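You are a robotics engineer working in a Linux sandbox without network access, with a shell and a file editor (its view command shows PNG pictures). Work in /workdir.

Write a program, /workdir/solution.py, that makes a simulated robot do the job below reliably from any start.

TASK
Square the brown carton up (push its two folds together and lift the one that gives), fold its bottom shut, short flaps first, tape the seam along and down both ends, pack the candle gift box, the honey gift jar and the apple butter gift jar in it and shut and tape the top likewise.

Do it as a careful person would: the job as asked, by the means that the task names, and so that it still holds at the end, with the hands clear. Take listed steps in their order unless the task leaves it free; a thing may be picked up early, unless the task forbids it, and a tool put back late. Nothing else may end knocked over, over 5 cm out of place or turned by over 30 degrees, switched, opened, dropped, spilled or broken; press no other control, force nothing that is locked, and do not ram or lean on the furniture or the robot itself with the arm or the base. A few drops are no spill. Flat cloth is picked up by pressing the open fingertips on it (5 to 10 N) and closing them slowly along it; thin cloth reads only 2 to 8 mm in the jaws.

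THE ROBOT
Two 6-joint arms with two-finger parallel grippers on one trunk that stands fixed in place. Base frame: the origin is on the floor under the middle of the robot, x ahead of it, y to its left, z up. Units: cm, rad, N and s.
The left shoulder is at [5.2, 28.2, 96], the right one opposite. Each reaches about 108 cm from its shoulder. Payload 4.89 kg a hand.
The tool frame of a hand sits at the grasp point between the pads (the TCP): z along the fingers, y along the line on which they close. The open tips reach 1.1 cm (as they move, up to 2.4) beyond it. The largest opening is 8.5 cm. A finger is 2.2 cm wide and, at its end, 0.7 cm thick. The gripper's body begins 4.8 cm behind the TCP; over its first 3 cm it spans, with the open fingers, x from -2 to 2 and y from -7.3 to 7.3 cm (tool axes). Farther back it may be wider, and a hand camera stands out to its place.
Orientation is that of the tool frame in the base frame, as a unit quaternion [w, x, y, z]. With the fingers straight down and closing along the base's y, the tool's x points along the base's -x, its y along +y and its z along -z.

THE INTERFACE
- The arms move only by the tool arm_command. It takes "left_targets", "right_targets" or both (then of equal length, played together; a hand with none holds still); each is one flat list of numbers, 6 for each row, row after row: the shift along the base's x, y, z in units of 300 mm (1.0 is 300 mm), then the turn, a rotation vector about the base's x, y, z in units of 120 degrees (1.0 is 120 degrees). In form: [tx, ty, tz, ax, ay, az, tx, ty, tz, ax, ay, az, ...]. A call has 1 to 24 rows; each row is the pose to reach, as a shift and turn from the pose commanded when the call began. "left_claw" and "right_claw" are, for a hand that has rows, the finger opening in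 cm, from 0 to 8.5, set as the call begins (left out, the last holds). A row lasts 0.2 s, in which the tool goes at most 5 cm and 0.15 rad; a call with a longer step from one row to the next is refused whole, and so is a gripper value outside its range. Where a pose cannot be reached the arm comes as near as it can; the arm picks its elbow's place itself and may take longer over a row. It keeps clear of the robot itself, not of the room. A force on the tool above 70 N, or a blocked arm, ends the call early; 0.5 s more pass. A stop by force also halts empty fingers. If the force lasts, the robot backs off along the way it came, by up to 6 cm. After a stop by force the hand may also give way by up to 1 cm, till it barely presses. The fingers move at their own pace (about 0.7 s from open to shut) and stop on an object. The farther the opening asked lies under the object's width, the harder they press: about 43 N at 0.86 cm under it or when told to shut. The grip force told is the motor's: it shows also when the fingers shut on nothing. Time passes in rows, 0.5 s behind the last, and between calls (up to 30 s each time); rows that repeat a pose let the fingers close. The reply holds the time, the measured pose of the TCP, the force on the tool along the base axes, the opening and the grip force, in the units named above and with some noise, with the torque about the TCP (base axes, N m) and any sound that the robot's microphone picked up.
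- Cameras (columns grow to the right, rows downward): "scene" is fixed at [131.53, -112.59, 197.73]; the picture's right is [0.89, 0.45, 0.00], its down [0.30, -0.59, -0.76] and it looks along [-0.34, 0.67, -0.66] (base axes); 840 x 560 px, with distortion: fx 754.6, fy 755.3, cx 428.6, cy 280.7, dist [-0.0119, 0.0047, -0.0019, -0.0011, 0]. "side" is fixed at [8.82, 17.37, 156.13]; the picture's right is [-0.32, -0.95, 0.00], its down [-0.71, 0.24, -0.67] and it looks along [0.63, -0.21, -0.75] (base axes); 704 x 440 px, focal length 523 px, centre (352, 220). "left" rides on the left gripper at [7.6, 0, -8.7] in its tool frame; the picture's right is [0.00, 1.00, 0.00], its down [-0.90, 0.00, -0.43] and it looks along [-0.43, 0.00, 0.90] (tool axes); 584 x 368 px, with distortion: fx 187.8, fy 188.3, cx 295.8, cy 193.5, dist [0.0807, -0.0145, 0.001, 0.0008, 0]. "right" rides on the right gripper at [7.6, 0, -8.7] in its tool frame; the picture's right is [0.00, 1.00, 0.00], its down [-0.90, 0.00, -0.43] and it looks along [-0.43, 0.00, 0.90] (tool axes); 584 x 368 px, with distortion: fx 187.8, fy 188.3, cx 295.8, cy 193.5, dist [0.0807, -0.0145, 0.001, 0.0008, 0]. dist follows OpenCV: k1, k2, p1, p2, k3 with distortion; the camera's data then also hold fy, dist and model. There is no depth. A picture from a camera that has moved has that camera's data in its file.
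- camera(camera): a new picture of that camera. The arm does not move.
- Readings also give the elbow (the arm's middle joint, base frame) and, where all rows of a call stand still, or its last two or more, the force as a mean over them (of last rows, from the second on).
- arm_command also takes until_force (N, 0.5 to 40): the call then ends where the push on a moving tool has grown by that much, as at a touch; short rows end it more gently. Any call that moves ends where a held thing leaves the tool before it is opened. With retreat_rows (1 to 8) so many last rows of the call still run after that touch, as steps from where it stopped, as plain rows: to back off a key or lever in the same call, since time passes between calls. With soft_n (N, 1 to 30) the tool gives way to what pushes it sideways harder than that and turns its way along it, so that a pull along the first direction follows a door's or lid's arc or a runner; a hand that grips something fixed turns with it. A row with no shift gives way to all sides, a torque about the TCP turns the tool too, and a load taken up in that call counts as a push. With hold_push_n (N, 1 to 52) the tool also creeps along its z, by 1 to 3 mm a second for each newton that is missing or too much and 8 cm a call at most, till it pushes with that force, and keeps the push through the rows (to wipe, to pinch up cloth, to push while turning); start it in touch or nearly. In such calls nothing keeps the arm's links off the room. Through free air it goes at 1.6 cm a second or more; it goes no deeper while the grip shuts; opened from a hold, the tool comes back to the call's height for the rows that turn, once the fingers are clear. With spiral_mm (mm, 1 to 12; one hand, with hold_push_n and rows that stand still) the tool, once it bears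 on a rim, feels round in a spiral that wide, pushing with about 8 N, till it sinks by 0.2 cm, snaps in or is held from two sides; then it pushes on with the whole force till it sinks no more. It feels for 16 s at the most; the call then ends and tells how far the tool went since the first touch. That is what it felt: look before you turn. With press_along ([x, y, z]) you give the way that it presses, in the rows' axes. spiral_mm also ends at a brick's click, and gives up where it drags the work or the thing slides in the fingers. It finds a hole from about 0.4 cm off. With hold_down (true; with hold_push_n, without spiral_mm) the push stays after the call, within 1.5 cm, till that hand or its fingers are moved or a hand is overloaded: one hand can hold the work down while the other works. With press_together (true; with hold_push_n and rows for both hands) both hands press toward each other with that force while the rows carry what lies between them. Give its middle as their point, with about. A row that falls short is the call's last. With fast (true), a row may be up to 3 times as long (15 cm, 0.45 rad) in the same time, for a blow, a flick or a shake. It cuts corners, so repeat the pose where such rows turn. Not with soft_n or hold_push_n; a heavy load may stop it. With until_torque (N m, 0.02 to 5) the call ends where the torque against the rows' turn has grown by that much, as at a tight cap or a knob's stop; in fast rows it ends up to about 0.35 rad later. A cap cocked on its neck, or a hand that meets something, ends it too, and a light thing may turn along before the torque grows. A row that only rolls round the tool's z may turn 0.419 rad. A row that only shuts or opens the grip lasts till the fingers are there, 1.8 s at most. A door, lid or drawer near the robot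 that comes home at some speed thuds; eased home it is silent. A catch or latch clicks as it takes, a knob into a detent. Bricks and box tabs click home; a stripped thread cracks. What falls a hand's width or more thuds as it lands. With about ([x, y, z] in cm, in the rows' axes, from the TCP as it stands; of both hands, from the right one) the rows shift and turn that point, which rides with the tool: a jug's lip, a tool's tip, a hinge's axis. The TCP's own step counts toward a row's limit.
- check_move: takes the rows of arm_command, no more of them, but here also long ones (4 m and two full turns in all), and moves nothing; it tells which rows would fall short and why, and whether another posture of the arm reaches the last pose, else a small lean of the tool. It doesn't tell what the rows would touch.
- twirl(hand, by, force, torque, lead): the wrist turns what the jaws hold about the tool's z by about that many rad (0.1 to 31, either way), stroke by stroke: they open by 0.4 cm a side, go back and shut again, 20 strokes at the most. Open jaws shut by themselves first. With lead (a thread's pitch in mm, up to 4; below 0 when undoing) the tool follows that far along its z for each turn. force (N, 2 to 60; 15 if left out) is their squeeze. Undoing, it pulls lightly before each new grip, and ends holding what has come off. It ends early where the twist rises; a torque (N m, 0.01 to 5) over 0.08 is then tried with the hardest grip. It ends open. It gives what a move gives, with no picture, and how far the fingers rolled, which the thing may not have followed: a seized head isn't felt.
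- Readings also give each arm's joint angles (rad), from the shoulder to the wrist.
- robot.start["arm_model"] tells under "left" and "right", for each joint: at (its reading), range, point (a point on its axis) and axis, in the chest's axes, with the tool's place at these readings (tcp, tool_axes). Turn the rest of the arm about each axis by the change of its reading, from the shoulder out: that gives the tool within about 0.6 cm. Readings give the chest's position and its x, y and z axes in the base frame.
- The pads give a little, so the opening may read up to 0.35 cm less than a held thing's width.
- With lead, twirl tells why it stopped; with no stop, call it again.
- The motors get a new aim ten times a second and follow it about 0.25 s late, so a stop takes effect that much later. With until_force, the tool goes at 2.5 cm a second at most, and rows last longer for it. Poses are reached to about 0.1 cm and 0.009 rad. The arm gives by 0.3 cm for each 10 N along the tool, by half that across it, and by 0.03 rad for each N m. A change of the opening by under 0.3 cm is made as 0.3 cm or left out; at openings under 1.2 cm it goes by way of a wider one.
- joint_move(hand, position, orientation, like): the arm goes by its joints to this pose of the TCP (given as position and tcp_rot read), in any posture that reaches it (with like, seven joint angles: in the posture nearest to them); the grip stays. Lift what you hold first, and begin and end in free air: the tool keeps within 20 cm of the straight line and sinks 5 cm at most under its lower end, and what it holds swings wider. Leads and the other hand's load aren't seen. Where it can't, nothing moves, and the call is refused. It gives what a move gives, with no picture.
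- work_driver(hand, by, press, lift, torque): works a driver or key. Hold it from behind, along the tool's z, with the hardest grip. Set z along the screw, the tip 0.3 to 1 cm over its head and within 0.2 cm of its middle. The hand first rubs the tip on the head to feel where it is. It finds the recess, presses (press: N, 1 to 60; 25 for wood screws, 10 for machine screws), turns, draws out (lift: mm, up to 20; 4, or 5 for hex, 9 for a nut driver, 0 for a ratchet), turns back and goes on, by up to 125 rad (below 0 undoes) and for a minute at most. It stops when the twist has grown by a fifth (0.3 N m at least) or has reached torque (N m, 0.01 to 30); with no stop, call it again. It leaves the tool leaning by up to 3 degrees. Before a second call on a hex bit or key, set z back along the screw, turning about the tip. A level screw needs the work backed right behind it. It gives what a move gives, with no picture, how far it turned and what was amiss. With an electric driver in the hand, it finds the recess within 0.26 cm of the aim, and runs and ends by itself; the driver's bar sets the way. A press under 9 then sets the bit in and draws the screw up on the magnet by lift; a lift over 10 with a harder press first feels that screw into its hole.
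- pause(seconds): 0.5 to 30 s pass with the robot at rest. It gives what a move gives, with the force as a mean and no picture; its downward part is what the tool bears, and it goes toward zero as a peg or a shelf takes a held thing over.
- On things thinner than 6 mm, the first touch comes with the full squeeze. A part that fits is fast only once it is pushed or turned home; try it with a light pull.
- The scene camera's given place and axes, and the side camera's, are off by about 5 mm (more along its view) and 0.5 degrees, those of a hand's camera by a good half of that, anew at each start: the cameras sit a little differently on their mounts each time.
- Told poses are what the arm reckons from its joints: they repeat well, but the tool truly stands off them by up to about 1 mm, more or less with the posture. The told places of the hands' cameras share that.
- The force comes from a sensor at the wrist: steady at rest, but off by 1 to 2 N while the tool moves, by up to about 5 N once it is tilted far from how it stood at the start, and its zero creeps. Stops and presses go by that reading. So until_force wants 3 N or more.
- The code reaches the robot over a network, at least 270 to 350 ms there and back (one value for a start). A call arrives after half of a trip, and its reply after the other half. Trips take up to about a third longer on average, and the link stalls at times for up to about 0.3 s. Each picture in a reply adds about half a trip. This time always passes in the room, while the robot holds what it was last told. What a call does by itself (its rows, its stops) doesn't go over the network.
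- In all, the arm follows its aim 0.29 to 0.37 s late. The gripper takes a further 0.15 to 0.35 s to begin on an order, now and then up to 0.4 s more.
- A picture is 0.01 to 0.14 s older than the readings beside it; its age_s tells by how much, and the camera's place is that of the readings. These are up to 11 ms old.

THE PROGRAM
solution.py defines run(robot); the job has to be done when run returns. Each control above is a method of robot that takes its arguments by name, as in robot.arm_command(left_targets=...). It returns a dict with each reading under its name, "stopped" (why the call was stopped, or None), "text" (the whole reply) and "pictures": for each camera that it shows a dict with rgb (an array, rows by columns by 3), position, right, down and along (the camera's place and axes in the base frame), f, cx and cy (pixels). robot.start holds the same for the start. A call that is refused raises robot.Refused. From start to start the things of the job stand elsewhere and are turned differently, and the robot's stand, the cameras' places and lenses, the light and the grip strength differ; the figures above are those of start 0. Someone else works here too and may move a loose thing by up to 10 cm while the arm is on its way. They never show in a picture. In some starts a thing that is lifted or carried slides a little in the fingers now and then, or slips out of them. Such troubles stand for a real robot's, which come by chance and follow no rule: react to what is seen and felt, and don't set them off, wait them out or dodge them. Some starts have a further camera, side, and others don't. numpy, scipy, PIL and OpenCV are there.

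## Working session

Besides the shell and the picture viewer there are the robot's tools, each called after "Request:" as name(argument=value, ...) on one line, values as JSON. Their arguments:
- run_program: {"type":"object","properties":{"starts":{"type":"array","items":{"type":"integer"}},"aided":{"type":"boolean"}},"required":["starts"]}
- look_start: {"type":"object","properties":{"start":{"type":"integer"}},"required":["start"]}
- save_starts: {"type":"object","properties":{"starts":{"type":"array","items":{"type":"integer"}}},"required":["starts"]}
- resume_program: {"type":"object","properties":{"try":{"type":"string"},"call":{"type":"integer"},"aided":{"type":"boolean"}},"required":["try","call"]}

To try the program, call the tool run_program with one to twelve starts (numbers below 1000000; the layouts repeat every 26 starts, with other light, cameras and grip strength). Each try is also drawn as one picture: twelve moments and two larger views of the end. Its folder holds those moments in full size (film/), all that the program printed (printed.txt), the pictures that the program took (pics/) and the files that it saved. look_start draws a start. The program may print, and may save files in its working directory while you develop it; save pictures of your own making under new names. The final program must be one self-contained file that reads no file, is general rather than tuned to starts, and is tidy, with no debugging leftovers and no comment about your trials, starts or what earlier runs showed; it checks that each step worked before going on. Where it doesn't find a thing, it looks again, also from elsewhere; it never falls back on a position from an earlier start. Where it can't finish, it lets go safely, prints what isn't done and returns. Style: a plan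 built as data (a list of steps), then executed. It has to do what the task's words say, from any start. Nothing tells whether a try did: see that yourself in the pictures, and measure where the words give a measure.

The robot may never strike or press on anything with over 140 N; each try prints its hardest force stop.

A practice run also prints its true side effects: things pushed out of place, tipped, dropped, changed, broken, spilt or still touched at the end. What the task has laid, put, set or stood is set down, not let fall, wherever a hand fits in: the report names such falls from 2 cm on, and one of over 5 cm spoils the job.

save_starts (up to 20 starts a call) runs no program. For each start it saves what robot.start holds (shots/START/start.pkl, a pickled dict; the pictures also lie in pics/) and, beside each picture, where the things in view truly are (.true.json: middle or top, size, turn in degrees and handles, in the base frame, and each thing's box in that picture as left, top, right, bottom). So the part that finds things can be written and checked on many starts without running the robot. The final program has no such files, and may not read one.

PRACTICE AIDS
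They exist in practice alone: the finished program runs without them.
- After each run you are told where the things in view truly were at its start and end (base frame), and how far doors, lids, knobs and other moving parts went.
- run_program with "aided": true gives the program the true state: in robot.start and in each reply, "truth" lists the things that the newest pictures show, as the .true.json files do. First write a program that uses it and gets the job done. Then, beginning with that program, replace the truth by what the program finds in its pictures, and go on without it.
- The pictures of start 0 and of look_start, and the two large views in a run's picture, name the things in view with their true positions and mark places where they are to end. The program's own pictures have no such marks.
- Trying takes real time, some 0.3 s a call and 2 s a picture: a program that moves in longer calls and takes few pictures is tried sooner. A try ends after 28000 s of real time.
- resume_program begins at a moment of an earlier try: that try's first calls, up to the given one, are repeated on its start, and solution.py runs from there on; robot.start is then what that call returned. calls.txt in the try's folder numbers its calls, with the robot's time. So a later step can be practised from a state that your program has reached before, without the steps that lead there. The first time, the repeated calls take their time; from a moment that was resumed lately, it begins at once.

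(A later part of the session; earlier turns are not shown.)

Request:
run_program(starts=[267,268,269,270,271,272,274,275,276,277,278,279])

```text
start 267: the program ran to its end; ended at 1575 s after 608 calls; force stops 0; side effects: none; picture: runs/125_start267/film.png
truly, at the start (base frame, cm): brown carton middle [81.8, -18.4, 74.2], turned -38.0 degrees; candle gift box middle [78.0, 9.3, 75.6], turned 51.0 degrees; brown carton inside top [78.8, -22.4, 81.8], turned -38.0 degrees; honey gift jar middle [54.8, 8.7, 77.0], turned 113.0 degrees; apple butter gift jar middle [65.8, 1.8, 77.0], turned -21.0 degrees; brown carton left bottom flap middle [73.5, -23.4, 74.8], turned to 0.0 degrees (shut 90.0, open 0.0); brown carton front bottom flap middle [76.1, -25.9, 74.2], turned to 0.0 degrees (shut 90.0, open 0.0); brown carton left wall middle [79.0, -16.3, 74.8], turned to 2.0 degrees (shut 90.0, open 0.0)
truly, at the end (base frame, cm): brown carton middle [73.0, -0.5, 79.7], turned -47.0 degrees; candle gift box middle [71.3, -10.6, 76.3], turned -135.0 degrees; honey gift jar middle [69.4, -3.5, 77.4], turned 175.0 degrees; apple butter gift jar middle [64.5, -8.1, 77.4], turned -136.0 degrees; brown carton back top flap middle [64.9, -8.8, 85.3], turned to 90.3 degrees (shut 90.0, open 0.0); brown carton right top flap middle [72.4, -11.5, 84.9], turned to 90.5 degrees (shut 90.0, open 0.0); brown carton back wall middle [62.1, -11.4, 79.7], turned to 92.5 degrees (shut 90.0, open 0.0); brown carton right wall middle [75.1, -14.2, 79.7], turned to 87.5 degrees (shut 90.0, open 0.0)
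truly, parts that move: brown carton left bottom flap turns from 90 (shut) to 0 (open) degrees: 0 at the start, 0 to 151 on the way, 89.7 at the end; brown carton front bottom flap turns from 90 (shut) to 0 (open) degrees: 0 at the start, 0 to 90.4 on the way, 90 at the end; brown carton left wall turns from 90 (shut) to 0 (open) degrees: 2 at the start, 2 to 133.5 on the way, 87.5 at the end; brown carton back bottom flap turns from 90 (shut) to 0 (open) degrees: 0 at the start, 0 to 90.3 on the way, 90 at the end; brown carton back wall turns from 90 (shut) to 0 (open) degrees: 178 at the start, 46.5 to 178 on the way, 92.5 at the end; brown carton right bottom flap turns from 90 (shut) to 0 (open) degrees: -0 at the start, -0.1 to 147.8 on the way, 89.7 at the end; brown carton right wall turns from 90 (shut) to 0 (open) degrees: 2 at the start, 2 to 133.5 on the way, 87.5 at the end; brown carton back top flap turns from 90 (shut) to 0 (open) degrees: 0 at the start, -78.4 to 90.3 on the way, 90.3 at the end
tape the bottom: the tape gun has slid too far in the fingers
tape the bottom: the tape gun has slipped from the right hand
The carton is packed and taped.

start 268: the program ran to its end; ended at 1194 s after 453 calls; force stops 0; side effects: none; picture: runs/125_start268/film.png
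truly, at the start (base frame, cm): brown carton middle [76.7, -11.7, 74.2], turned -45.0 degrees; candle gift box middle [55.6, 14.8, 75.6], turned 95.0 degrees; brown carton inside top [73.2, -15.2, 81.8], turned -45.0 degrees; honey gift jar middle [52.5, -12.9, 77.0], turned -116.0 degrees; apple butter gift jar middle [49.5, 2.4, 77.0], turned 84.0 degrees; brown carton back bottom flap middle [80.7, -28.9, 75.1], turned to 0.0 degrees (shut 90.0, open 0.0); brown carton front bottom flap middle [70.1, -18.3, 74.2], turned to 0.0 degrees (shut 90.0, open 0.0); brown carton left bottom flap middle [67.9, -15.5, 74.8], turned to 0.0 degrees (shut 90.0, open 0.0); brown carton back wall middle [87.3, -22.3, 75.1], turned to 178.0 degrees (shut 90.0, open 0.0); brown carton left wall middle [74.2, -9.2, 74.8], turned to 2.0 degrees (shut 90.0, open 0.0); brown carton back top flap middle [94.0, -15.6, 75.1], turned to 0.0 degrees (shut 90.0, open 0.0); brown carton front top flap middle [83.4, -5.0, 74.2], turned to 0.0 degrees (shut 90.0, open 0.0); brown carton left top flap middle [80.6, -2.8, 74.8], turned to 0.0 degrees (shut 90.0, open 0.0); red tape gun middle [106.1, -40.4, 76.9], turned 55.0 degrees
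truly, at the end (base frame, cm): brown carton middle [70.8, -4.1, 79.7], turned -48.0 degrees; candle gift box middle [69.3, -14.0, 76.3], turned -136.0 degrees; brown carton inside top [65.2, -9.3, 74.8], turned -48.0 degrees; honey gift jar middle [67.2, -6.9, 77.4], turned -54.0 degrees; apple butter gift jar middle [62.9, -11.1, 77.4], turned -35.0 degrees; brown carton back top flap middle [62.6, -12.3, 85.3], turned to 90.3 degrees (shut 90.0, open 0.0); brown carton right top flap middle [70.2, -15.0, 84.9], turned to 90.9 degrees (shut 90.0, open 0.0); brown carton back wall middle [59.8, -14.9, 79.7], turned to 91.9 degrees (shut 90.0, open 0.0); brown carton right wall middle [72.9, -17.8, 79.7], turned to 88.1 degrees (shut 90.0, open 0.0); brown carton front top flap middle [68.0, -6.7, 85.3], turned to 90.3 degrees (shut 90.0, open 0.0); brown carton left top flap middle [60.4, -4.0, 84.9], turned to 90.4 degrees (shut 90.0, open 0.0)
truly, parts that move: brown carton back bottom flap turns from 90 (shut) to 0 (open) degrees: 0 at the start, 0 to 90.3 on the way, 90 at the end; brown carton front bottom flap turns from 90 (shut) to 0 (open) degrees: 0 at the start, 0 to 90.4 on the way, 90 at the end; brown carton left bottom flap turns from 90 (shut) to 0 (open) degrees: 0 at the start, 0 to 150.3 on the way, 89.7 at the end; brown carton back wall turns from 90 (shut) to 0 (open) degrees: 178 at the start, 45.8 to 178 on the way, 91.9 at the end; brown carton left wall turns from 90 (shut) to 0 (open) degrees: 2 at the start, 2 to 134.2 on the way, 88.1 at the end; brown carton back top flap turns from 90 (shut) to 0 (open) degrees: 0 at the start, -78.1 to 90.4 on the way, 90.3 at the end; brown carton front top flap turns from 90 (shut) to 0 (open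) degrees: 0 at the start, -80.4 to 90.4 on the way, 90.3 at the end; brown carton left top flap turns from 90 (shut) to 0 (open) degrees: 0 at the start, 0 to 149 on the way, 90.4 at the end
The carton is packed and taped.

start 269: the program ran to its end; ended at 1486 s after 582 calls; force stops 0; side effects: none; picture: runs/125_start269/film.png
truly, at the start (base frame, cm): brown carton middle [70.9, -8.2, 74.2], turned -29.0 degrees; candle gift box middle [86.1, 10.3, 75.6], turned -159.0 degrees; brown carton inside top [68.5, -12.6, 81.8], turned -29.0 degrees; honey gift jar middle [64.2, 12.8, 77.0], turned -163.0 degrees; apple butter gift jar middle [54.4, 17.3, 77.0], turned -157.0 degrees; brown carton left bottom flap middle [63.5, -14.4, 74.8], turned to 0.0 degrees (shut 90.0, open 0.0); brown carton front bottom flap middle [66.4, -16.5, 74.2], turned to 0.0 degrees (shut 90.0, open 0.0); brown carton left wall middle [67.8, -6.5, 74.8], turned to 2.0 degrees (shut 90.0, open 0.0); brown carton back bottom flap middle [79.5, -23.6, 75.1], turned to 0.0 degrees (shut 90.0, open 0.0); brown carton left top flap middle [72.1, 1.4, 74.8], turned to 0.0 degrees (shut 90.0, open 0.0); brown carton front top flap middle [75.4, 0.0, 74.2], turned to 0.0 degrees (shut 90.0, open 0.0); brown carton right bottom flap middle [82.8, -25.0, 74.4], turned to -0.0 degrees (shut 90.0, open 0.0); brown carton back wall middle [84.0, -15.4, 75.1], turned to 178.0 degrees (shut 90.0, open 0.0)
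truly, at the end (base frame, cm): brown carton middle [71.8, -1.7, 79.7], turned -50.0 degrees; apple butter gift jar middle [63.0, -8.3, 77.4], turned 82.0 degrees; brown carton back top flap middle [63.2, -9.4, 85.3], turned to 90.3 degrees (shut 90.0, open 0.0); brown carton right top flap middle [70.8, -12.5, 84.9], turned to 90.2 degrees (shut 90.0, open 0.0); brown carton back wall middle [60.3, -11.9, 79.7], turned to 91.3 degrees (shut 90.0, open 0.0); brown carton right wall middle [73.3, -15.3, 79.7], turned to 88.7 degrees (shut 90.0, open 0.0)
truly, parts that move: brown carton left bottom flap turns from 90 (shut) to 0 (open) degrees: 0 at the start, 0 to 153.3 on the way, 90 at the end; brown carton front bottom flap turns from 90 (shut) to 0 (open) degrees: 0 at the start, 0 to 90.5 on the way, 90 at the end; brown carton left wall turns from 90 (shut) to 0 (open) degrees: 2 at the start, 2 to 134.2 on the way, 88.7 at the end; brown carton back bottom flap turns from 90 (shut) to 0 (open) degrees: 0 at the start, 0 to 90.4 on the way, 90 at the end; brown carton left top flap turns from 90 (shut) to 0 (open) degrees: 0 at the start, 0 to 151.8 on the way, 92.2 at the end; brown carton front top flap turns from 90 (shut) to 0 (open) degrees: 0 at the start, -80.9 to 90.3 on the way, 90.3 at the end; brown carton right bottom flap turns from 90 (shut) to 0 (open) degrees: -0 at the start, -0.1 to 147.8 on the way, 89.7 at the end; brown carton back wall turns from 90 (shut) to 0 (open) degrees: 178 at the start, 45.8 to 178 on the way, 91.3 at the end
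tape the bottom: the tape gun has slipped from the right hand
tape the top: the right hand did not meet what it felt for
The carton is packed and taped.

start 270: the program ran to its end; ended at 1238 s after 463 calls; force stops 0; side effects: none; picture: runs/125_start270/film.png
truly, at the start (base frame, cm): brown carton middle [79.6, -11.6, 74.2], turned -73.0 degrees; candle gift box middle [67.3, 4.6, 75.6], turned -43.0 degrees; brown carton inside top [74.8, -13.1, 81.8], turned -73.0 degrees; honey gift jar middle [75.3, 9.3, 77.0], turned -157.0 degrees; apple butter gift jar middle [52.2, 2.6, 77.0], turned -158.0 degrees; brown carton left bottom flap middle [69.9, -10.9, 74.8], turned to 0.0 degrees (shut 90.0, open 0.0); brown carton front bottom flap middle [70.6, -14.4, 74.2], turned to 0.0 degrees (shut 90.0, open 0.0); brown carton back bottom flap middle [75.1, -28.7, 75.1], turned to 0.0 degrees (shut 90.0, open 0.0); brown carton right bottom flap middle [76.5, -31.9, 74.4], turned to -0.0 degrees (shut 90.0, open 0.0); brown carton left wall middle [78.5, -8.2, 74.8], turned to 2.0 degrees (shut 90.0, open 0.0)
truly, at the end (base frame, cm): brown carton middle [70.6, -4.6, 79.7], turned -48.0 degrees; candle gift box middle [69.0, -14.4, 76.3], turned -137.0 degrees; brown carton inside top [64.9, -9.8, 74.8], turned -48.0 degrees; honey gift jar middle [67.0, -7.0, 77.4], turned -155.0 degrees; apple butter gift jar middle [61.9, -11.8, 77.4], turned 85.0 degrees; brown carton back top flap middle [62.3, -12.7, 85.3], turned to 90.3 degrees (shut 90.0, open 0.0); brown carton right top flap middle [69.9, -15.4, 84.9], turned to 90.2 degrees (shut 90.0, open 0.0); brown carton back wall middle [59.4, -15.2, 79.7], turned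 to 91.5 degrees (shut 90.0, open 0.0); brown carton right wall middle [72.5, -18.2, 79.7], turned to 88.5 degrees (shut 90.0, open 0.0); brown carton front top flap middle [67.7, -7.2, 85.3], turned to 90.3 degrees (shut 90.0, open 0.0); brown carton left top flap middle [60.1, -4.4, 84.8], turned to 92.1 degrees (shut 90.0, open 0.0)
truly, parts that move: brown carton left bottom flap turns from 90 (shut) to 0 (open) degrees: 0 at the start, 0 to 148.3 on the way, 89.7 at the end; brown carton front bottom flap turns from 90 (shut) to 0 (open) degrees: 0 at the start, 0 to 90.4 on the way, 90 at the end; brown carton back bottom flap turns from 90 (shut) to 0 (open) degrees: 0 at the start, 0 to 90.4 on the way, 90 at the end; brown carton right bottom flap turns from 90 (shut) to 0 (open) degrees: -0 at the start, -0 to 150.7 on the way, 89.7 at the end; brown carton left wall turns from 90 (shut) to 0 (open) degrees: 2 at the start, 2 to 135 on the way, 88.5 at the end; brown carton right top flap turns from 90 (shut) to 0 (open) degrees: -0 at the start, -0 to 148.4 on the way, 90.2 at the end; brown carton right wall turns from 90 (shut) to 0 (open) degrees: 2 at the start, 2 to 135 on the way, 88.5 at the end; brown carton back top flap turns from 90 (shut) to 0 (open) degrees: 0 at the start, -78.8 to 90.3 on the way, 90.3 at the end
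The carton is packed and taped.

start 271: the program ran to its end; ended at 2023 s after 762 calls; force stops 0; side effects: none; picture: runs/125_start271/film.png
truly, at the start (base frame, cm): brown carton middle [76.7, -12.5, 74.2], turned -37.0 degrees; candle gift box middle [59.9, 10.0, 75.6], turned -35.0 degrees; brown carton inside top [73.7, -16.4, 81.8], turned -37.0 degrees; honey gift jar middle [64.0, 26.8, 77.0], turned 2.0 degrees; apple butter gift jar middle [49.7, -5.1, 77.0], turned 83.0 degrees; brown carton left bottom flap middle [68.5, -17.5, 74.8], turned to 0.0 degrees (shut 90.0, open 0.0); brown carton front bottom flap middle [71.1, -19.9, 74.2], turned to 0.0 degrees (shut 90.0, open 0.0); brown carton left wall middle [73.9, -10.3, 74.8], turned to 2.0 degrees (shut 90.0, open 0.0); brown carton back bottom flap middle [83.0, -29.0, 75.1], turned to 0.0 degrees (shut 90.0, open 0.0); brown carton right bottom flap middle [86.0, -30.8, 74.4], turned to -0.0 degrees (shut 90.0, open 0.0); brown carton back wall middle [88.7, -21.5, 75.1], turned to 178.0 degrees (shut 90.0, open 0.0); brown carton left top flap middle [79.4, -3.2, 74.8], turned to 0.0 degrees (shut 90.0, open 0.0); brown carton front top flap middle [82.4, -5.0, 74.2], turned to 0.0 degrees (shut 90.0, open 0.0); brown carton right wall middle [91.5, -23.7, 74.4], turned to 2.0 degrees (shut 90.0, open 0.0)
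truly, at the end (base frame, cm): brown carton middle [70.8, -4.1, 79.7], turned -46.0 degrees; brown carton back top flap middle [62.7, -12.3, 85.3], turned to 90.3 degrees (shut 90.0, open 0.0); brown carton right top flap middle [70.4, -14.9, 84.9], turned to 90.0 degrees (shut 90.0, open 0.0); brown carton back wall middle [59.9, -15.0, 79.7], turned to 91.1 degrees (shut 90.0, open 0.0); brown carton right wall middle [73.1, -17.6, 79.7], turned to 88.9 degrees (shut 90.0, open 0.0); brown carton front top flap middle [68.0, -6.8, 85.3], turned to 90.3 degrees (shut 90.0, open 0.0); brown carton left top flap middle [60.3, -4.2, 84.8], turned to 92.1 degrees (shut 90.0, open 0.0)
truly, parts that move: brown carton left bottom flap turns from 90 (shut) to 0 (open) degrees: 0 at the start, 0 to 147.7 on the way, 89.7 at the end; brown carton front bottom flap turns from 90 (shut) to 0 (open) degrees: 0 at the start, 0 to 90.4 on the way, 90 at the end; brown carton left wall turns from 90 (shut) to 0 (open) degrees: 2 at the start, 2 to 133.3 on the way, 88.9 at the end; brown carton back bottom flap turns from 90 (shut) to 0 (open) degrees: 0 at the start, 0 to 90.4 on the way, 90 at the end; brown carton right bottom flap turns from 90 (shut) to 0 (open) degrees: -0 at the start, -0.1 to 151.5 on the way, 89.7 at the end; brown carton back wall turns from 90 (shut) to 0 (open) degrees: 178 at the start, 46.7 to 178 on the way, 91.1 at the end; brown carton left top flap turns from 90 (shut) to 0 (open) degrees: 0 at the start, 0 to 151.6 on the way, 92.1 at the end; brown carton front top flap turns from 90 (shut) to 0 (open) degrees: 0 at the start, -80 to 90.3 on the way, 90.3 at the end
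tape the bottom: the tape gun has slid too far in the fingers
tape the bottom: the tape gun has slipped from the right hand
tape the top: the tape gun has slipped from the right hand
tape the top: the tape gun has slipped from the right hand
tape the top: the tape gun has slid too far in the fingers
The carton is packed and taped.

start 272: the program ran to its end; ended at 1302 s after 499 calls; force stops 0; side effects: none; picture: runs/125_start272/film.png
truly, at the start (base frame, cm): brown carton middle [80.4, -20.7, 74.2], turned -45.0 degrees; candle gift box middle [57.2, -8.6, 75.6], turned 62.0 degrees; brown carton inside top [76.8, -24.1, 81.8], turned -45.0 degrees; honey gift jar middle [65.4, 2.9, 77.0], turned 42.0 degrees; apple butter gift jar middle [43.9, -3.4, 77.0], turned -16.0 degrees; brown carton left bottom flap middle [71.5, -24.5, 74.8], turned to 0.0 degrees (shut 90.0, open 0.0); brown carton front bottom flap middle [73.7, -27.3, 74.2], turned to 0.0 degrees (shut 90.0, open 0.0); brown carton left wall middle [77.9, -18.2, 74.8], turned to 2.0 degrees (shut 90.0, open 0.0); brown carton back bottom flap middle [84.2, -37.9, 75.1], turned to 0.0 degrees (shut 90.0, open 0.0); brown carton right bottom flap middle [86.9, -40.2, 74.4], turned to -0.0 degrees (shut 90.0, open 0.0)
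truly, at the end (base frame, cm): brown carton middle [71.1, -5.1, 79.7], turned -46.0 degrees; honey gift jar middle [67.9, -8.3, 77.4], turned 67.0 degrees; apple butter gift jar middle [64.2, -12.2, 77.4], turned -112.0 degrees; brown carton back top flap middle [63.0, -13.3, 85.3], turned to 90.4 degrees (shut 90.0, open 0.0); brown carton right top flap middle [70.7, -15.9, 84.7], turned to 93.2 degrees (shut 90.0, open 0.0); brown carton back wall middle [60.2, -16.0, 79.7], turned to 91.0 degrees (shut 90.0, open 0.0); brown carton right wall middle [73.4, -18.6, 79.7], turned to 89.0 degrees (shut 90.0, open 0.0); brown carton front top flap middle [68.3, -7.8, 85.3], turned to 90.3 degrees (shut 90.0, open 0.0); brown carton left top flap middle [60.6, -5.2, 84.8], turned to 91.0 degrees (shut 90.0, open 0.0)
truly, parts that move: brown carton left bottom flap turns from 90 (shut) to 0 (open) degrees: 0 at the start, 0 to 148.5 on the way, 89.7 at the end; brown carton front bottom flap turns from 90 (shut) to 0 (open) degrees: 0 at the start, 0 to 90.4 on the way, 90 at the end; brown carton left wall turns from 90 (shut) to 0 (open) degrees: 2 at the start, 2 to 133.5 on the way, 89 at the end; brown carton back bottom flap turns from 90 (shut) to 0 (open) degrees: 0 at the start, 0 to 90.4 on the way, 90 at the end; brown carton right bottom flap turns from 90 (shut) to 0 (open) degrees: -0 at the start, -0.1 to 150.4 on the way, 89.7 at the end; brown carton back wall turns from 90 (shut) to 0 (open) degrees: 178 at the start, 46.5 to 178 on the way, 91 at the end; brown carton right wall turns from 90 (shut) to 0 (open) degrees: 2 at the start, 2 to 133.5 on the way, 89 at the end; brown carton right top flap turns from 90 (shut) to 0 (open) degrees: -0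 at the start, -0 to 153.3 on the way, 93.2 at the end
tape the bottom: the tape gun has slipped from the right hand
The carton is packed and taped.

start 274: the program ran to its end; ended at 1242 s after 467 calls; force stops 0; side effects: none; picture: runs/125_start274/film.png
truly, at the start (base frame, cm): brown carton middle [75.4, -15.4, 74.2], turned 32.0 degrees; candle gift box middle [68.3, 13.6, 75.6], turned 100.0 degrees; brown carton inside top [78.1, -19.6, 81.8], turned 32.0 degrees; honey gift jar middle [37.7, 12.0, 77.0], turned 108.0 degrees; apple butter gift jar middle [59.9, -4.2, 77.0], turned -141.0 degrees; brown carton back top flap middle [83.0, 0.5, 75.1], turned to 0.0 degrees (shut 90.0, open 0.0); brown carton front top flap middle [70.4, -7.5, 74.2], turned to 0.0 degrees (shut 90.0, open 0.0); brown carton left top flap middle [67.6, -9.7, 74.8], turned to 0.0 degrees (shut 90.0, open 0.0); brown carton right top flap middle [86.2, 2.1, 74.4], turned to -0.0 degrees (shut 90.0, open 0.0); brown carton left wall middle [72.4, -17.3, 74.8], turned to 2.0 degrees (shut 90.0, open 0.0); brown carton left bottom flap middle [77.3, -24.9, 74.8], turned to 0.0 degrees (shut 90.0, open 0.0); brown carton front bottom flap middle [80.4, -23.4, 74.2], turned to 0.0 degrees (shut 90.0, open 0.0)
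truly, at the end (base frame, cm): brown carton middle [71.6, -2.4, 79.7], turned -47.0 degrees; candle gift box middle [70.1, -11.3, 76.3], turned -136.0 degrees; honey gift jar middle [68.0, -4.7, 77.4], turned 172.0 degrees; apple butter gift jar middle [63.0, -9.4, 77.4], turned 120.0 degrees; brown carton back top flap middle [63.3, -10.4, 85.3], turned to 90.3 degrees (shut 90.0, open 0.0); brown carton right top flap middle [71.0, -13.1, 84.9], turned to 90.1 degrees (shut 90.0, open 0.0); brown carton back wall middle [60.5, -13.0, 79.7], turned to 91.0 degrees (shut 90.0, open 0.0); brown carton right wall middle [73.6, -15.9, 79.7], turned to 89.0 degrees (shut 90.0, open 0.0)
truly, parts that move: brown carton back top flap turns from 90 (shut) to 0 (open) degrees: 0 at the start, -77.9 to 90.4 on the way, 90.3 at the end; brown carton front top flap turns from 90 (shut) to 0 (open) degrees: 0 at the start, -80.3 to 90.4 on the way, 90.3 at the end; brown carton left top flap turns from 90 (shut) to 0 (open) degrees: 0 at the start, 0 to 151.1 on the way, 91.8 at the end; brown carton right top flap turns from 90 (shut) to 0 (open) degrees: -0 at the start, -0.1 to 147.3 on the way, 90.1 at the end; brown carton left wall turns from 90 (shut) to 0 (open) degrees: 2 at the start, 2 to 133.1 on the way, 89 at the end; brown carton left bottom flap turns from 90 (shut) to 0 (open) degrees: 0 at the start, 0 to 145.4 on the way, 89.7 at the end; brown carton front bottom flap turns from 90 (shut) to 0 (open) degrees: 0 at the start, 0 to 90.4 on the way, 90 at the end; brown carton back bottom flap turns from 90 (shut) to 0 (open) degrees: 0 at the start, 0 to 90.5 on the way, 90 at the end
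The carton is packed and taped.

start 275: the program ran to its end; ended at 1181 s after 462 calls; force stops 0; side effects: none; picture: runs/125_start275/film.png
truly, at the start (base frame, cm): brown carton middle [76.9, 4.9, 74.2], turned -40.0 degrees; candle gift box middle [61.6, 18.7, 75.6], turned 27.0 degrees; brown carton inside top [73.7, 1.1, 81.8], turned -40.0 degrees; honey gift jar middle [51.9, 1.9, 77.0], turned -176.0 degrees; apple butter gift jar middle [51.0, 13.4, 77.0], turned -29.0 degrees; brown carton left bottom flap middle [68.4, 0.3, 74.8], turned to 0.0 degrees (shut 90.0, open 0.0); brown carton front bottom flap middle [70.9, -2.3, 74.2], turned to 0.0 degrees (shut 90.0, open 0.0); brown carton left top flap middle [80.0, 14.0, 74.8], turned to 0.0 degrees (shut 90.0, open 0.0); brown carton left wall middle [74.2, 7.1, 74.8], turned to 2.0 degrees (shut 90.0, open 0.0); brown carton front top flap middle [82.9, 12.1, 74.2], turned to 0.0 degrees (shut 90.0, open 0.0); brown carton back bottom flap middle [82.3, -12.0, 75.1], turned to 0.0 degrees (shut 90.0, open 0.0)
truly, at the end (base frame, cm): brown carton middle [71.7, -2.2, 79.7], turned -47.0 degrees; candle gift box middle [70.3, -11.7, 76.3], turned -135.0 degrees; brown carton inside top [66.1, -7.5, 74.8], turned -47.0 degrees; honey gift jar middle [68.6, -4.8, 77.4], turned -113.0 degrees; apple butter gift jar middle [63.4, -9.5, 77.4], turned -125.0 degrees; brown carton back top flap middle [63.5, -10.3, 85.3], turned to 90.3 degrees (shut 90.0, open 0.0); brown carton right top flap middle [71.2, -12.9, 84.8], turned to 91.7 degrees (shut 90.0, open 0.0); brown carton back wall middle [60.7, -12.9, 79.7], turned to 91.0 degrees (shut 90.0, open 0.0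); brown carton right wall middle [73.9, -15.7, 79.7], turned to 89.0 degrees (shut 90.0, open 0.0)
truly, parts that move: brown carton left bottom flap turns from 90 (shut) to 0 (open) degrees: 0 at the start, 0 to 145.2 on the way, 89.7 at the end; brown carton front bottom flap turns from 90 (shut) to 0 (open) degrees: 0 at the start, 0 to 90.4 on the way, 90 at the end; brown carton left top flap turns from 90 (shut) to 0 (open) degrees: 0 at the start, 0 to 147.4 on the way, 90.4 at the end; brown carton left wall turns from 90 (shut) to 0 (open) degrees: 2 at the start, 2 to 133.4 on the way, 89 at the end; brown carton front top flap turns from 90 (shut) to 0 (open) degrees: 0 at the start, -80.2 to 90.3 on the way, 90.3 at the end; brown carton back bottom flap turns from 90 (shut) to 0 (open) degrees: 0 at the start, 0 to 90.4 on the way, 90 at the end; brown carton right bottom flap turns from 90 (shut) to 0 (open) degrees: -0 at the start, -0.1 to 155 on the way, 89.7 at the end; brown carton right wall turns from 90 (shut) to 0 (open) degrees: 2 at the start, 2 to 133.4 on the way, 89 at the end
The carton is packed and taped.

start 276: the program ran to its end; ended at 1585 s after 608 calls; force stops 0; side effects: none; picture: runs/125_start276/film.png
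truly, at the start (base frame, cm): brown carton middle [73.4, -11.1, 74.2], turned 16.0 degrees; candle gift box middle [65.1, 15.1, 75.6], turned 74.0 degrees; brown carton inside top [74.8, -15.8, 81.8], turned 16.0 degrees; honey gift jar middle [51.4, -3.1, 77.0], turned -9.0 degrees; apple butter gift jar middle [44.4, 3.8, 77.0], turned 86.0 degrees; brown carton left bottom flap middle [72.6, -20.7, 74.8], turned to 0.0 degrees (shut 90.0, open 0.0); brown carton left top flap middle [67.5, -3.4, 74.8], turned to 0.0 degrees (shut 90.0, open 0.0); brown carton front top flap middle [70.7, -2.1, 74.2], turned to 0.0 degrees (shut 90.0, open 0.0); brown carton front bottom flap middle [76.0, -20.1, 74.2], turned to 0.0 degrees (shut 90.0, open 0.0); brown carton left wall middle [70.0, -12.1, 74.8], turned to 2.0 degrees (shut 90.0, open 0.0)
truly, at the end (base frame, cm): brown carton middle [71.6, -1.5, 79.7], turned -47.0 degrees; apple butter gift jar middle [63.5, -8.7, 77.4], turned -8.0 degrees; brown carton back top flap middle [63.5, -9.8, 85.3], turned to 90.3 degrees (shut 90.0, open 0.0); brown carton right top flap middle [71.1, -12.4, 84.8], turned to 91.2 degrees (shut 90.0, open 0.0); brown carton back wall middle [60.7, -12.4, 79.7], turned to 92.5 degrees (shut 90.0, open 0.0); brown carton right wall middle [73.8, -15.1, 79.7], turned to 87.5 degrees (shut 90.0, open 0.0)
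truly, parts that move: brown carton left bottom flap turns from 90 (shut) to 0 (open) degrees: 0 at the start, 0 to 148.1 on the way, 89.7 at the end; brown carton left top flap turns from 90 (shut) to 0 (open) degrees: 0 at the start, 0 to 147.8 on the way, 90 at the end; brown carton front top flap turns from 90 (shut) to 0 (open) degrees: 0 at the start, -78.6 to 90.3 on the way, 90.3 at the end; brown carton front bottom flap turns from 90 (shut) to 0 (open) degrees: 0 at the start, 0 to 90.3 on the way, 90.2 at the end; brown carton left wall turns from 90 (shut) to 0 (open) degrees: 2 at the start, 2 to 134.2 on the way, 87.5 at the end; brown carton back bottom flap turns from 90 (shut) to 0 (open) degrees: 0 at the start, 0 to 90.3 on the way, 90 at the end; brown carton right bottom flap turns from 90 (shut) to 0 (open) degrees: -0 at the start, -0.1 to 150 on the way, 89.9 at the end; brown carton back top flap turns from 90 (shut) to 0 (open) degrees: 0 at the start, -79 to 90.3 on the way, 90.3 at the end
tape the bottom: the tape gun has slid too far in the fingers
tape the bottom: the tape gun has slipped from the right hand
pack the apple butter gift jar: the apple butter gift jar has slipped from the left hand
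The carton is packed and taped.

start 277: the program ran to its end; ended at 1160 s after 448 calls; force stops 0; side effects: none; picture: runs/125_start277/film.png
truly, at the start (base frame, cm): brown carton middle [77.2, -8.2, 74.2], turned -56.0 degrees; candle gift box middle [53.6, 16.3, 75.6], turned -88.0 degrees; brown carton inside top [73.1, -10.9, 81.8], turned -56.0 degrees; honey gift jar middle [43.5, 8.3, 77.0], turned -163.0 degrees; apple butter gift jar middle [64.2, 10.2, 77.0], turned -156.0 degrees; brown carton front bottom flap middle [69.4, -13.4, 74.2], turned to 0.0 degrees (shut 90.0, open 0.0); brown carton back bottom flap middle [77.8, -25.8, 75.1], turned to 0.0 degrees (shut 90.0, open 0.0); brown carton left bottom flap middle [67.8, -10.3, 74.8], turned to 0.0 degrees (shut 90.0, open 0.0); brown carton right bottom flap middle [80.1, -28.5, 74.4], turned to -0.0 degrees (shut 90.0, open 0.0); brown carton left wall middle [75.2, -5.2, 74.8], turned to 2.0 degrees (shut 90.0, open 0.0); brown carton back wall middle [85.6, -20.6, 75.1], turned to 178.0 degrees (shut 90.0, open 0.0); brown carton right wall middle [87.6, -23.5, 74.4], turned to 2.0 degrees (shut 90.0, open 0.0)
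truly, at the end (base frame, cm): brown carton middle [71.7, -2.3, 79.7], turned -50.0 degrees; candle gift box middle [69.5, -11.3, 76.3], turned -139.0 degrees; brown carton inside top [65.8, -7.3, 74.8], turned -50.0 degrees; honey gift jar middle [67.9, -4.4, 77.4], turned -123.0 degrees; apple butter gift jar middle [62.8, -9.1, 77.4], turned 84.0 degrees; brown carton back top flap middle [63.1, -10.1, 85.3], turned to 90.2 degrees (shut 90.0, open 0.0); brown carton right top flap middle [70.6, -13.1, 84.9], turned to 90.9 degrees (shut 90.0, open 0.0); brown carton back wall middle [60.2, -12.5, 79.7], turned to 91.3 degrees (shut 90.0, open 0.0); brown carton right wall middle [73.2, -16.0, 79.7], turned to 88.7 degrees (shut 90.0, open 0.0)
truly, parts that move: brown carton front bottom flap turns from 90 (shut) to 0 (open) degrees: 0 at the start, 0 to 90.4 on the way, 90 at the end; brown carton back bottom flap turns from 90 (shut) to 0 (open) degrees: 0 at the start, 0 to 90.4 on the way, 90 at the end; brown carton left bottom flap turns from 90 (shut) to 0 (open) degrees: 0 at the start, 0 to 149.9 on the way, 89.7 at the end; brown carton right bottom flap turns from 90 (shut) to 0 (open) degrees: -0 at the start, -0 to 149.6 on the way, 89.7 at the end; brown carton left wall turns from 90 (shut) to 0 (open) degrees: 2 at the start, 2 to 134.3 on the way, 88.7 at the end; brown carton back wall turns from 90 (shut) to 0 (open) degrees: 178 at the start, 45.7 to 178 on the way, 91.3 at the end; brown carton right wall turns from 90 (shut) to 0 (open) degrees: 2 at the start, 2 to 134.3 on the way, 88.7 at the end; brown carton right top flap turns from 90 (shut) to 0 (open) degrees: -0 at the start, -0 to 145.3 on the way, 90.9 at the end
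The carton is packed and taped.

start 278: the program ran to its end; ended at 1386 s after 519 calls; force stops 0; side effects: none; picture: runs/125_start278/film.png
truly, at the start (base frame, cm): brown carton middle [72.0, -9.8, 74.2], turned -39.0 degrees; candle gift box middle [52.3, 15.0, 75.6], turned 80.0 degrees; brown carton inside top [68.8, -13.6, 81.8], turned -39.0 degrees; honey gift jar middle [37.5, 8.6, 77.0], turned 74.0 degrees; apple butter gift jar middle [46.7, 2.0, 77.0], turned -151.0 degrees; brown carton back bottom flap middle [77.6, -26.5, 75.1], turned to 0.0 degrees (shut 90.0, open 0.0); brown carton front bottom flap middle [66.0, -17.0, 74.2], turned to 0.0 degrees (shut 90.0, open 0.0); brown carton left top flap middle [75.0, -0.6, 74.8], turned to 0.0 degrees (shut 90.0, open 0.0); brown carton left bottom flap middle [63.6, -14.5, 74.8], turned to 0.0 degrees (shut 90.0, open 0.0); brown carton right bottom flap middle [80.6, -28.5, 74.4], turned to -0.0 degrees (shut 90.0, open 0.0); brown carton left wall middle [69.3, -7.5, 74.8], turned to 2.0 degrees (shut 90.0, open 0.0); brown carton front top flap middle [77.9, -2.5, 74.2], turned to 0.0 degrees (shut 90.0, open 0.0); brown carton back wall middle [83.6, -19.3, 75.1], turned to 178.0 degrees (shut 90.0, open 0.0); brown carton right wall middle [86.3, -21.5, 74.4], turned to 2.0 degrees (shut 90.0, open 0.0)
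truly, at the end (base frame, cm): brown carton middle [71.2, -3.5, 79.7], turned -49.0 degrees; honey gift jar middle [67.7, -5.7, 77.4], turned 136.0 degrees; brown carton back top flap middle [62.7, -11.4, 85.3], turned to 90.3 degrees (shut 90.0, open 0.0); brown carton right top flap middle [70.3, -14.3, 84.9], turned to 90.0 degrees (shut 90.0, open 0.0); brown carton back wall middle [59.9, -13.9, 79.7], turned to 91.3 degrees (shut 90.0, open 0.0); brown carton right wall middle [72.9, -17.1, 79.7], turned to 88.7 degrees (shut 90.0, open 0.0); brown carton front top flap middle [68.4, -6.0, 85.3], turned to 90.3 degrees (shut 90.0, open 0.0)
truly, parts that move: brown carton back bottom flap turns from 90 (shut) to 0 (open) degrees: 0 at the start, 0 to 90.4 on the way, 90 at the end; brown carton front bottom flap turns from 90 (shut) to 0 (open) degrees: 0 at the start, 0 to 90.4 on the way, 90 at the end; brown carton left top flap turns from 90 (shut) to 0 (open) degrees: 0 at the start, 0 to 150.5 on the way, 91.4 at the end; brown carton left bottom flap turns from 90 (shut) to 0 (open) degrees: 0 at the start, 0 to 150 on the way, 89.7 at the end; brown carton right bottom flap turns from 90 (shut) to 0 (open) degrees: -0 at the start, -0 to 150.3 on the way, 89.7 at the end; brown carton left wall turns from 90 (shut) to 0 (open) degrees: 2 at the start, 2 to 133.9 on the way, 88.7 at the end; brown carton front top flap turns from 90 (shut) to 0 (open) degrees: 0 at the start, -80.7 to 90.3 on the way, 90.3 at the end; brown carton back wall turns from 90 (shut) to 0 (open) degrees: 178 at the start, 46.1 to 178 on the way, 91.3 at the end
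tape the top: the tape gun has slid too far in the fingers
The carton is packed and taped.

start 279: the program ran to its end; ended at 1301 s after 506 calls; force stops 0; side effects: none; picture: runs/125_start279/film.png
truly, at the start (base frame, cm): brown carton middle [74.1, -10.8, 74.2], turned -8.0 degrees; candle gift box middle [65.9, 26.8, 75.6], turned -51.0 degrees; brown carton inside top [73.5, -15.7, 81.8], turned -8.0 degrees; honey gift jar middle [62.3, 5.5, 77.0], turned 119.0 degrees; apple butter gift jar middle [50.5, 13.0, 77.0], turned -155.0 degrees; brown carton left bottom flap middle [69.5, -19.3, 74.8], turned to 0.0 degrees (shut 90.0, open 0.0); brown carton left wall middle [70.6, -10.4, 74.8], turned to 2.0 degrees (shut 90.0, open 0.0); brown carton front bottom flap middle [72.9, -20.1, 74.2], turned to 0.0 degrees (shut 90.0, open 0.0); brown carton left top flap middle [71.8, -1.4, 74.8], turned to 0.0 degrees (shut 90.0, open 0.0); brown carton front top flap middle [75.4, -1.5, 74.2], turned to 0.0 degrees (shut 90.0, open 0.0)
truly, at the end (base frame, cm): brown carton middle [71.5, -2.6, 79.7], turned -48.0 degrees; brown carton back top flap middle [63.2, -10.7, 85.3], turned to 90.3 degrees (shut 90.0, open 0.0); brown carton right top flap middle [70.7, -13.5, 84.8], turned to 92.0 degrees (shut 90.0, open 0.0); brown carton back wall middle [60.3, -13.2, 79.7], turned to 91.7 degrees (shut 90.0, open 0.0); brown carton right wall middle [73.3, -16.3, 79.7], turned to 88.3 degrees (shut 90.0, open 0.0)
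truly, parts that move: brown carton left bottom flap turns from 90 (shut) to 0 (open) degrees: 0 at the start, 0 to 147.7 on the way, 89.7 at the end; brown carton left wall turns from 90 (shut) to 0 (open) degrees: 2 at the start, 2 to 135 on the way, 88.3 at the end; brown carton front bottom flap turns from 90 (shut) to 0 (open) degrees: 0 at the start, 0 to 90.4 on the way, 90 at the end; brown carton left top flap turns from 90 (shut) to 0 (open) degrees: 0 at the start, 0 to 145.5 on the way, 90.2 at the end; brown carton front top flap turns from 90 (shut) to 0 (open) degrees: 0 at the start, -80.1 to 90.4 on the way, 90.3 at the end; brown carton back bottom flap turns from 90 (shut) to 0 (open) degrees: 0 at the start, 0 to 90.4 on the way, 90.1 at the end; brown carton right bottom flap turns from 90 (shut) to 0 (open) degrees: -0 at the start, -0.1 to 152.5 on the way, 89.7 at the end; brown carton back wall turns from 90 (shut) to 0 (open) degrees: 178 at the start, 45 to 178 on the way, 91.7 at the end
tape the top: the tape gun has slipped from the right hand
The carton is packed and taped.
```

```bash
cd /workdir; python3 tmp/ends2.py 125_start; cmp solution.py runs/125_start279/solution.py && echo same; cp solution.py tmp/solution_125.py; rm -rf src_125; cp -r src src_125
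python3 - <<'E'
import glob,cv2,numpy as np,os
ims=[]
for d in sorted(glob.glob('/workdir/runs/125_start*')):
    f=sorted(glob.glob(d+'/film/*.png'))[-1]
    im=cv2.resize(cv2.imread(f),(420,280),interpolation=cv2.INTER_AREA); cv2.putText(im,d[-3:],(4,18),0,.6,(0,255,255),2); ims.append(im)
cv2.imwrite('/workdir/tmp/end.png',np.vstack([np.hstack(ims[i:i+4]) for i in range(0,12,4)]))
E
```

```text
same
```

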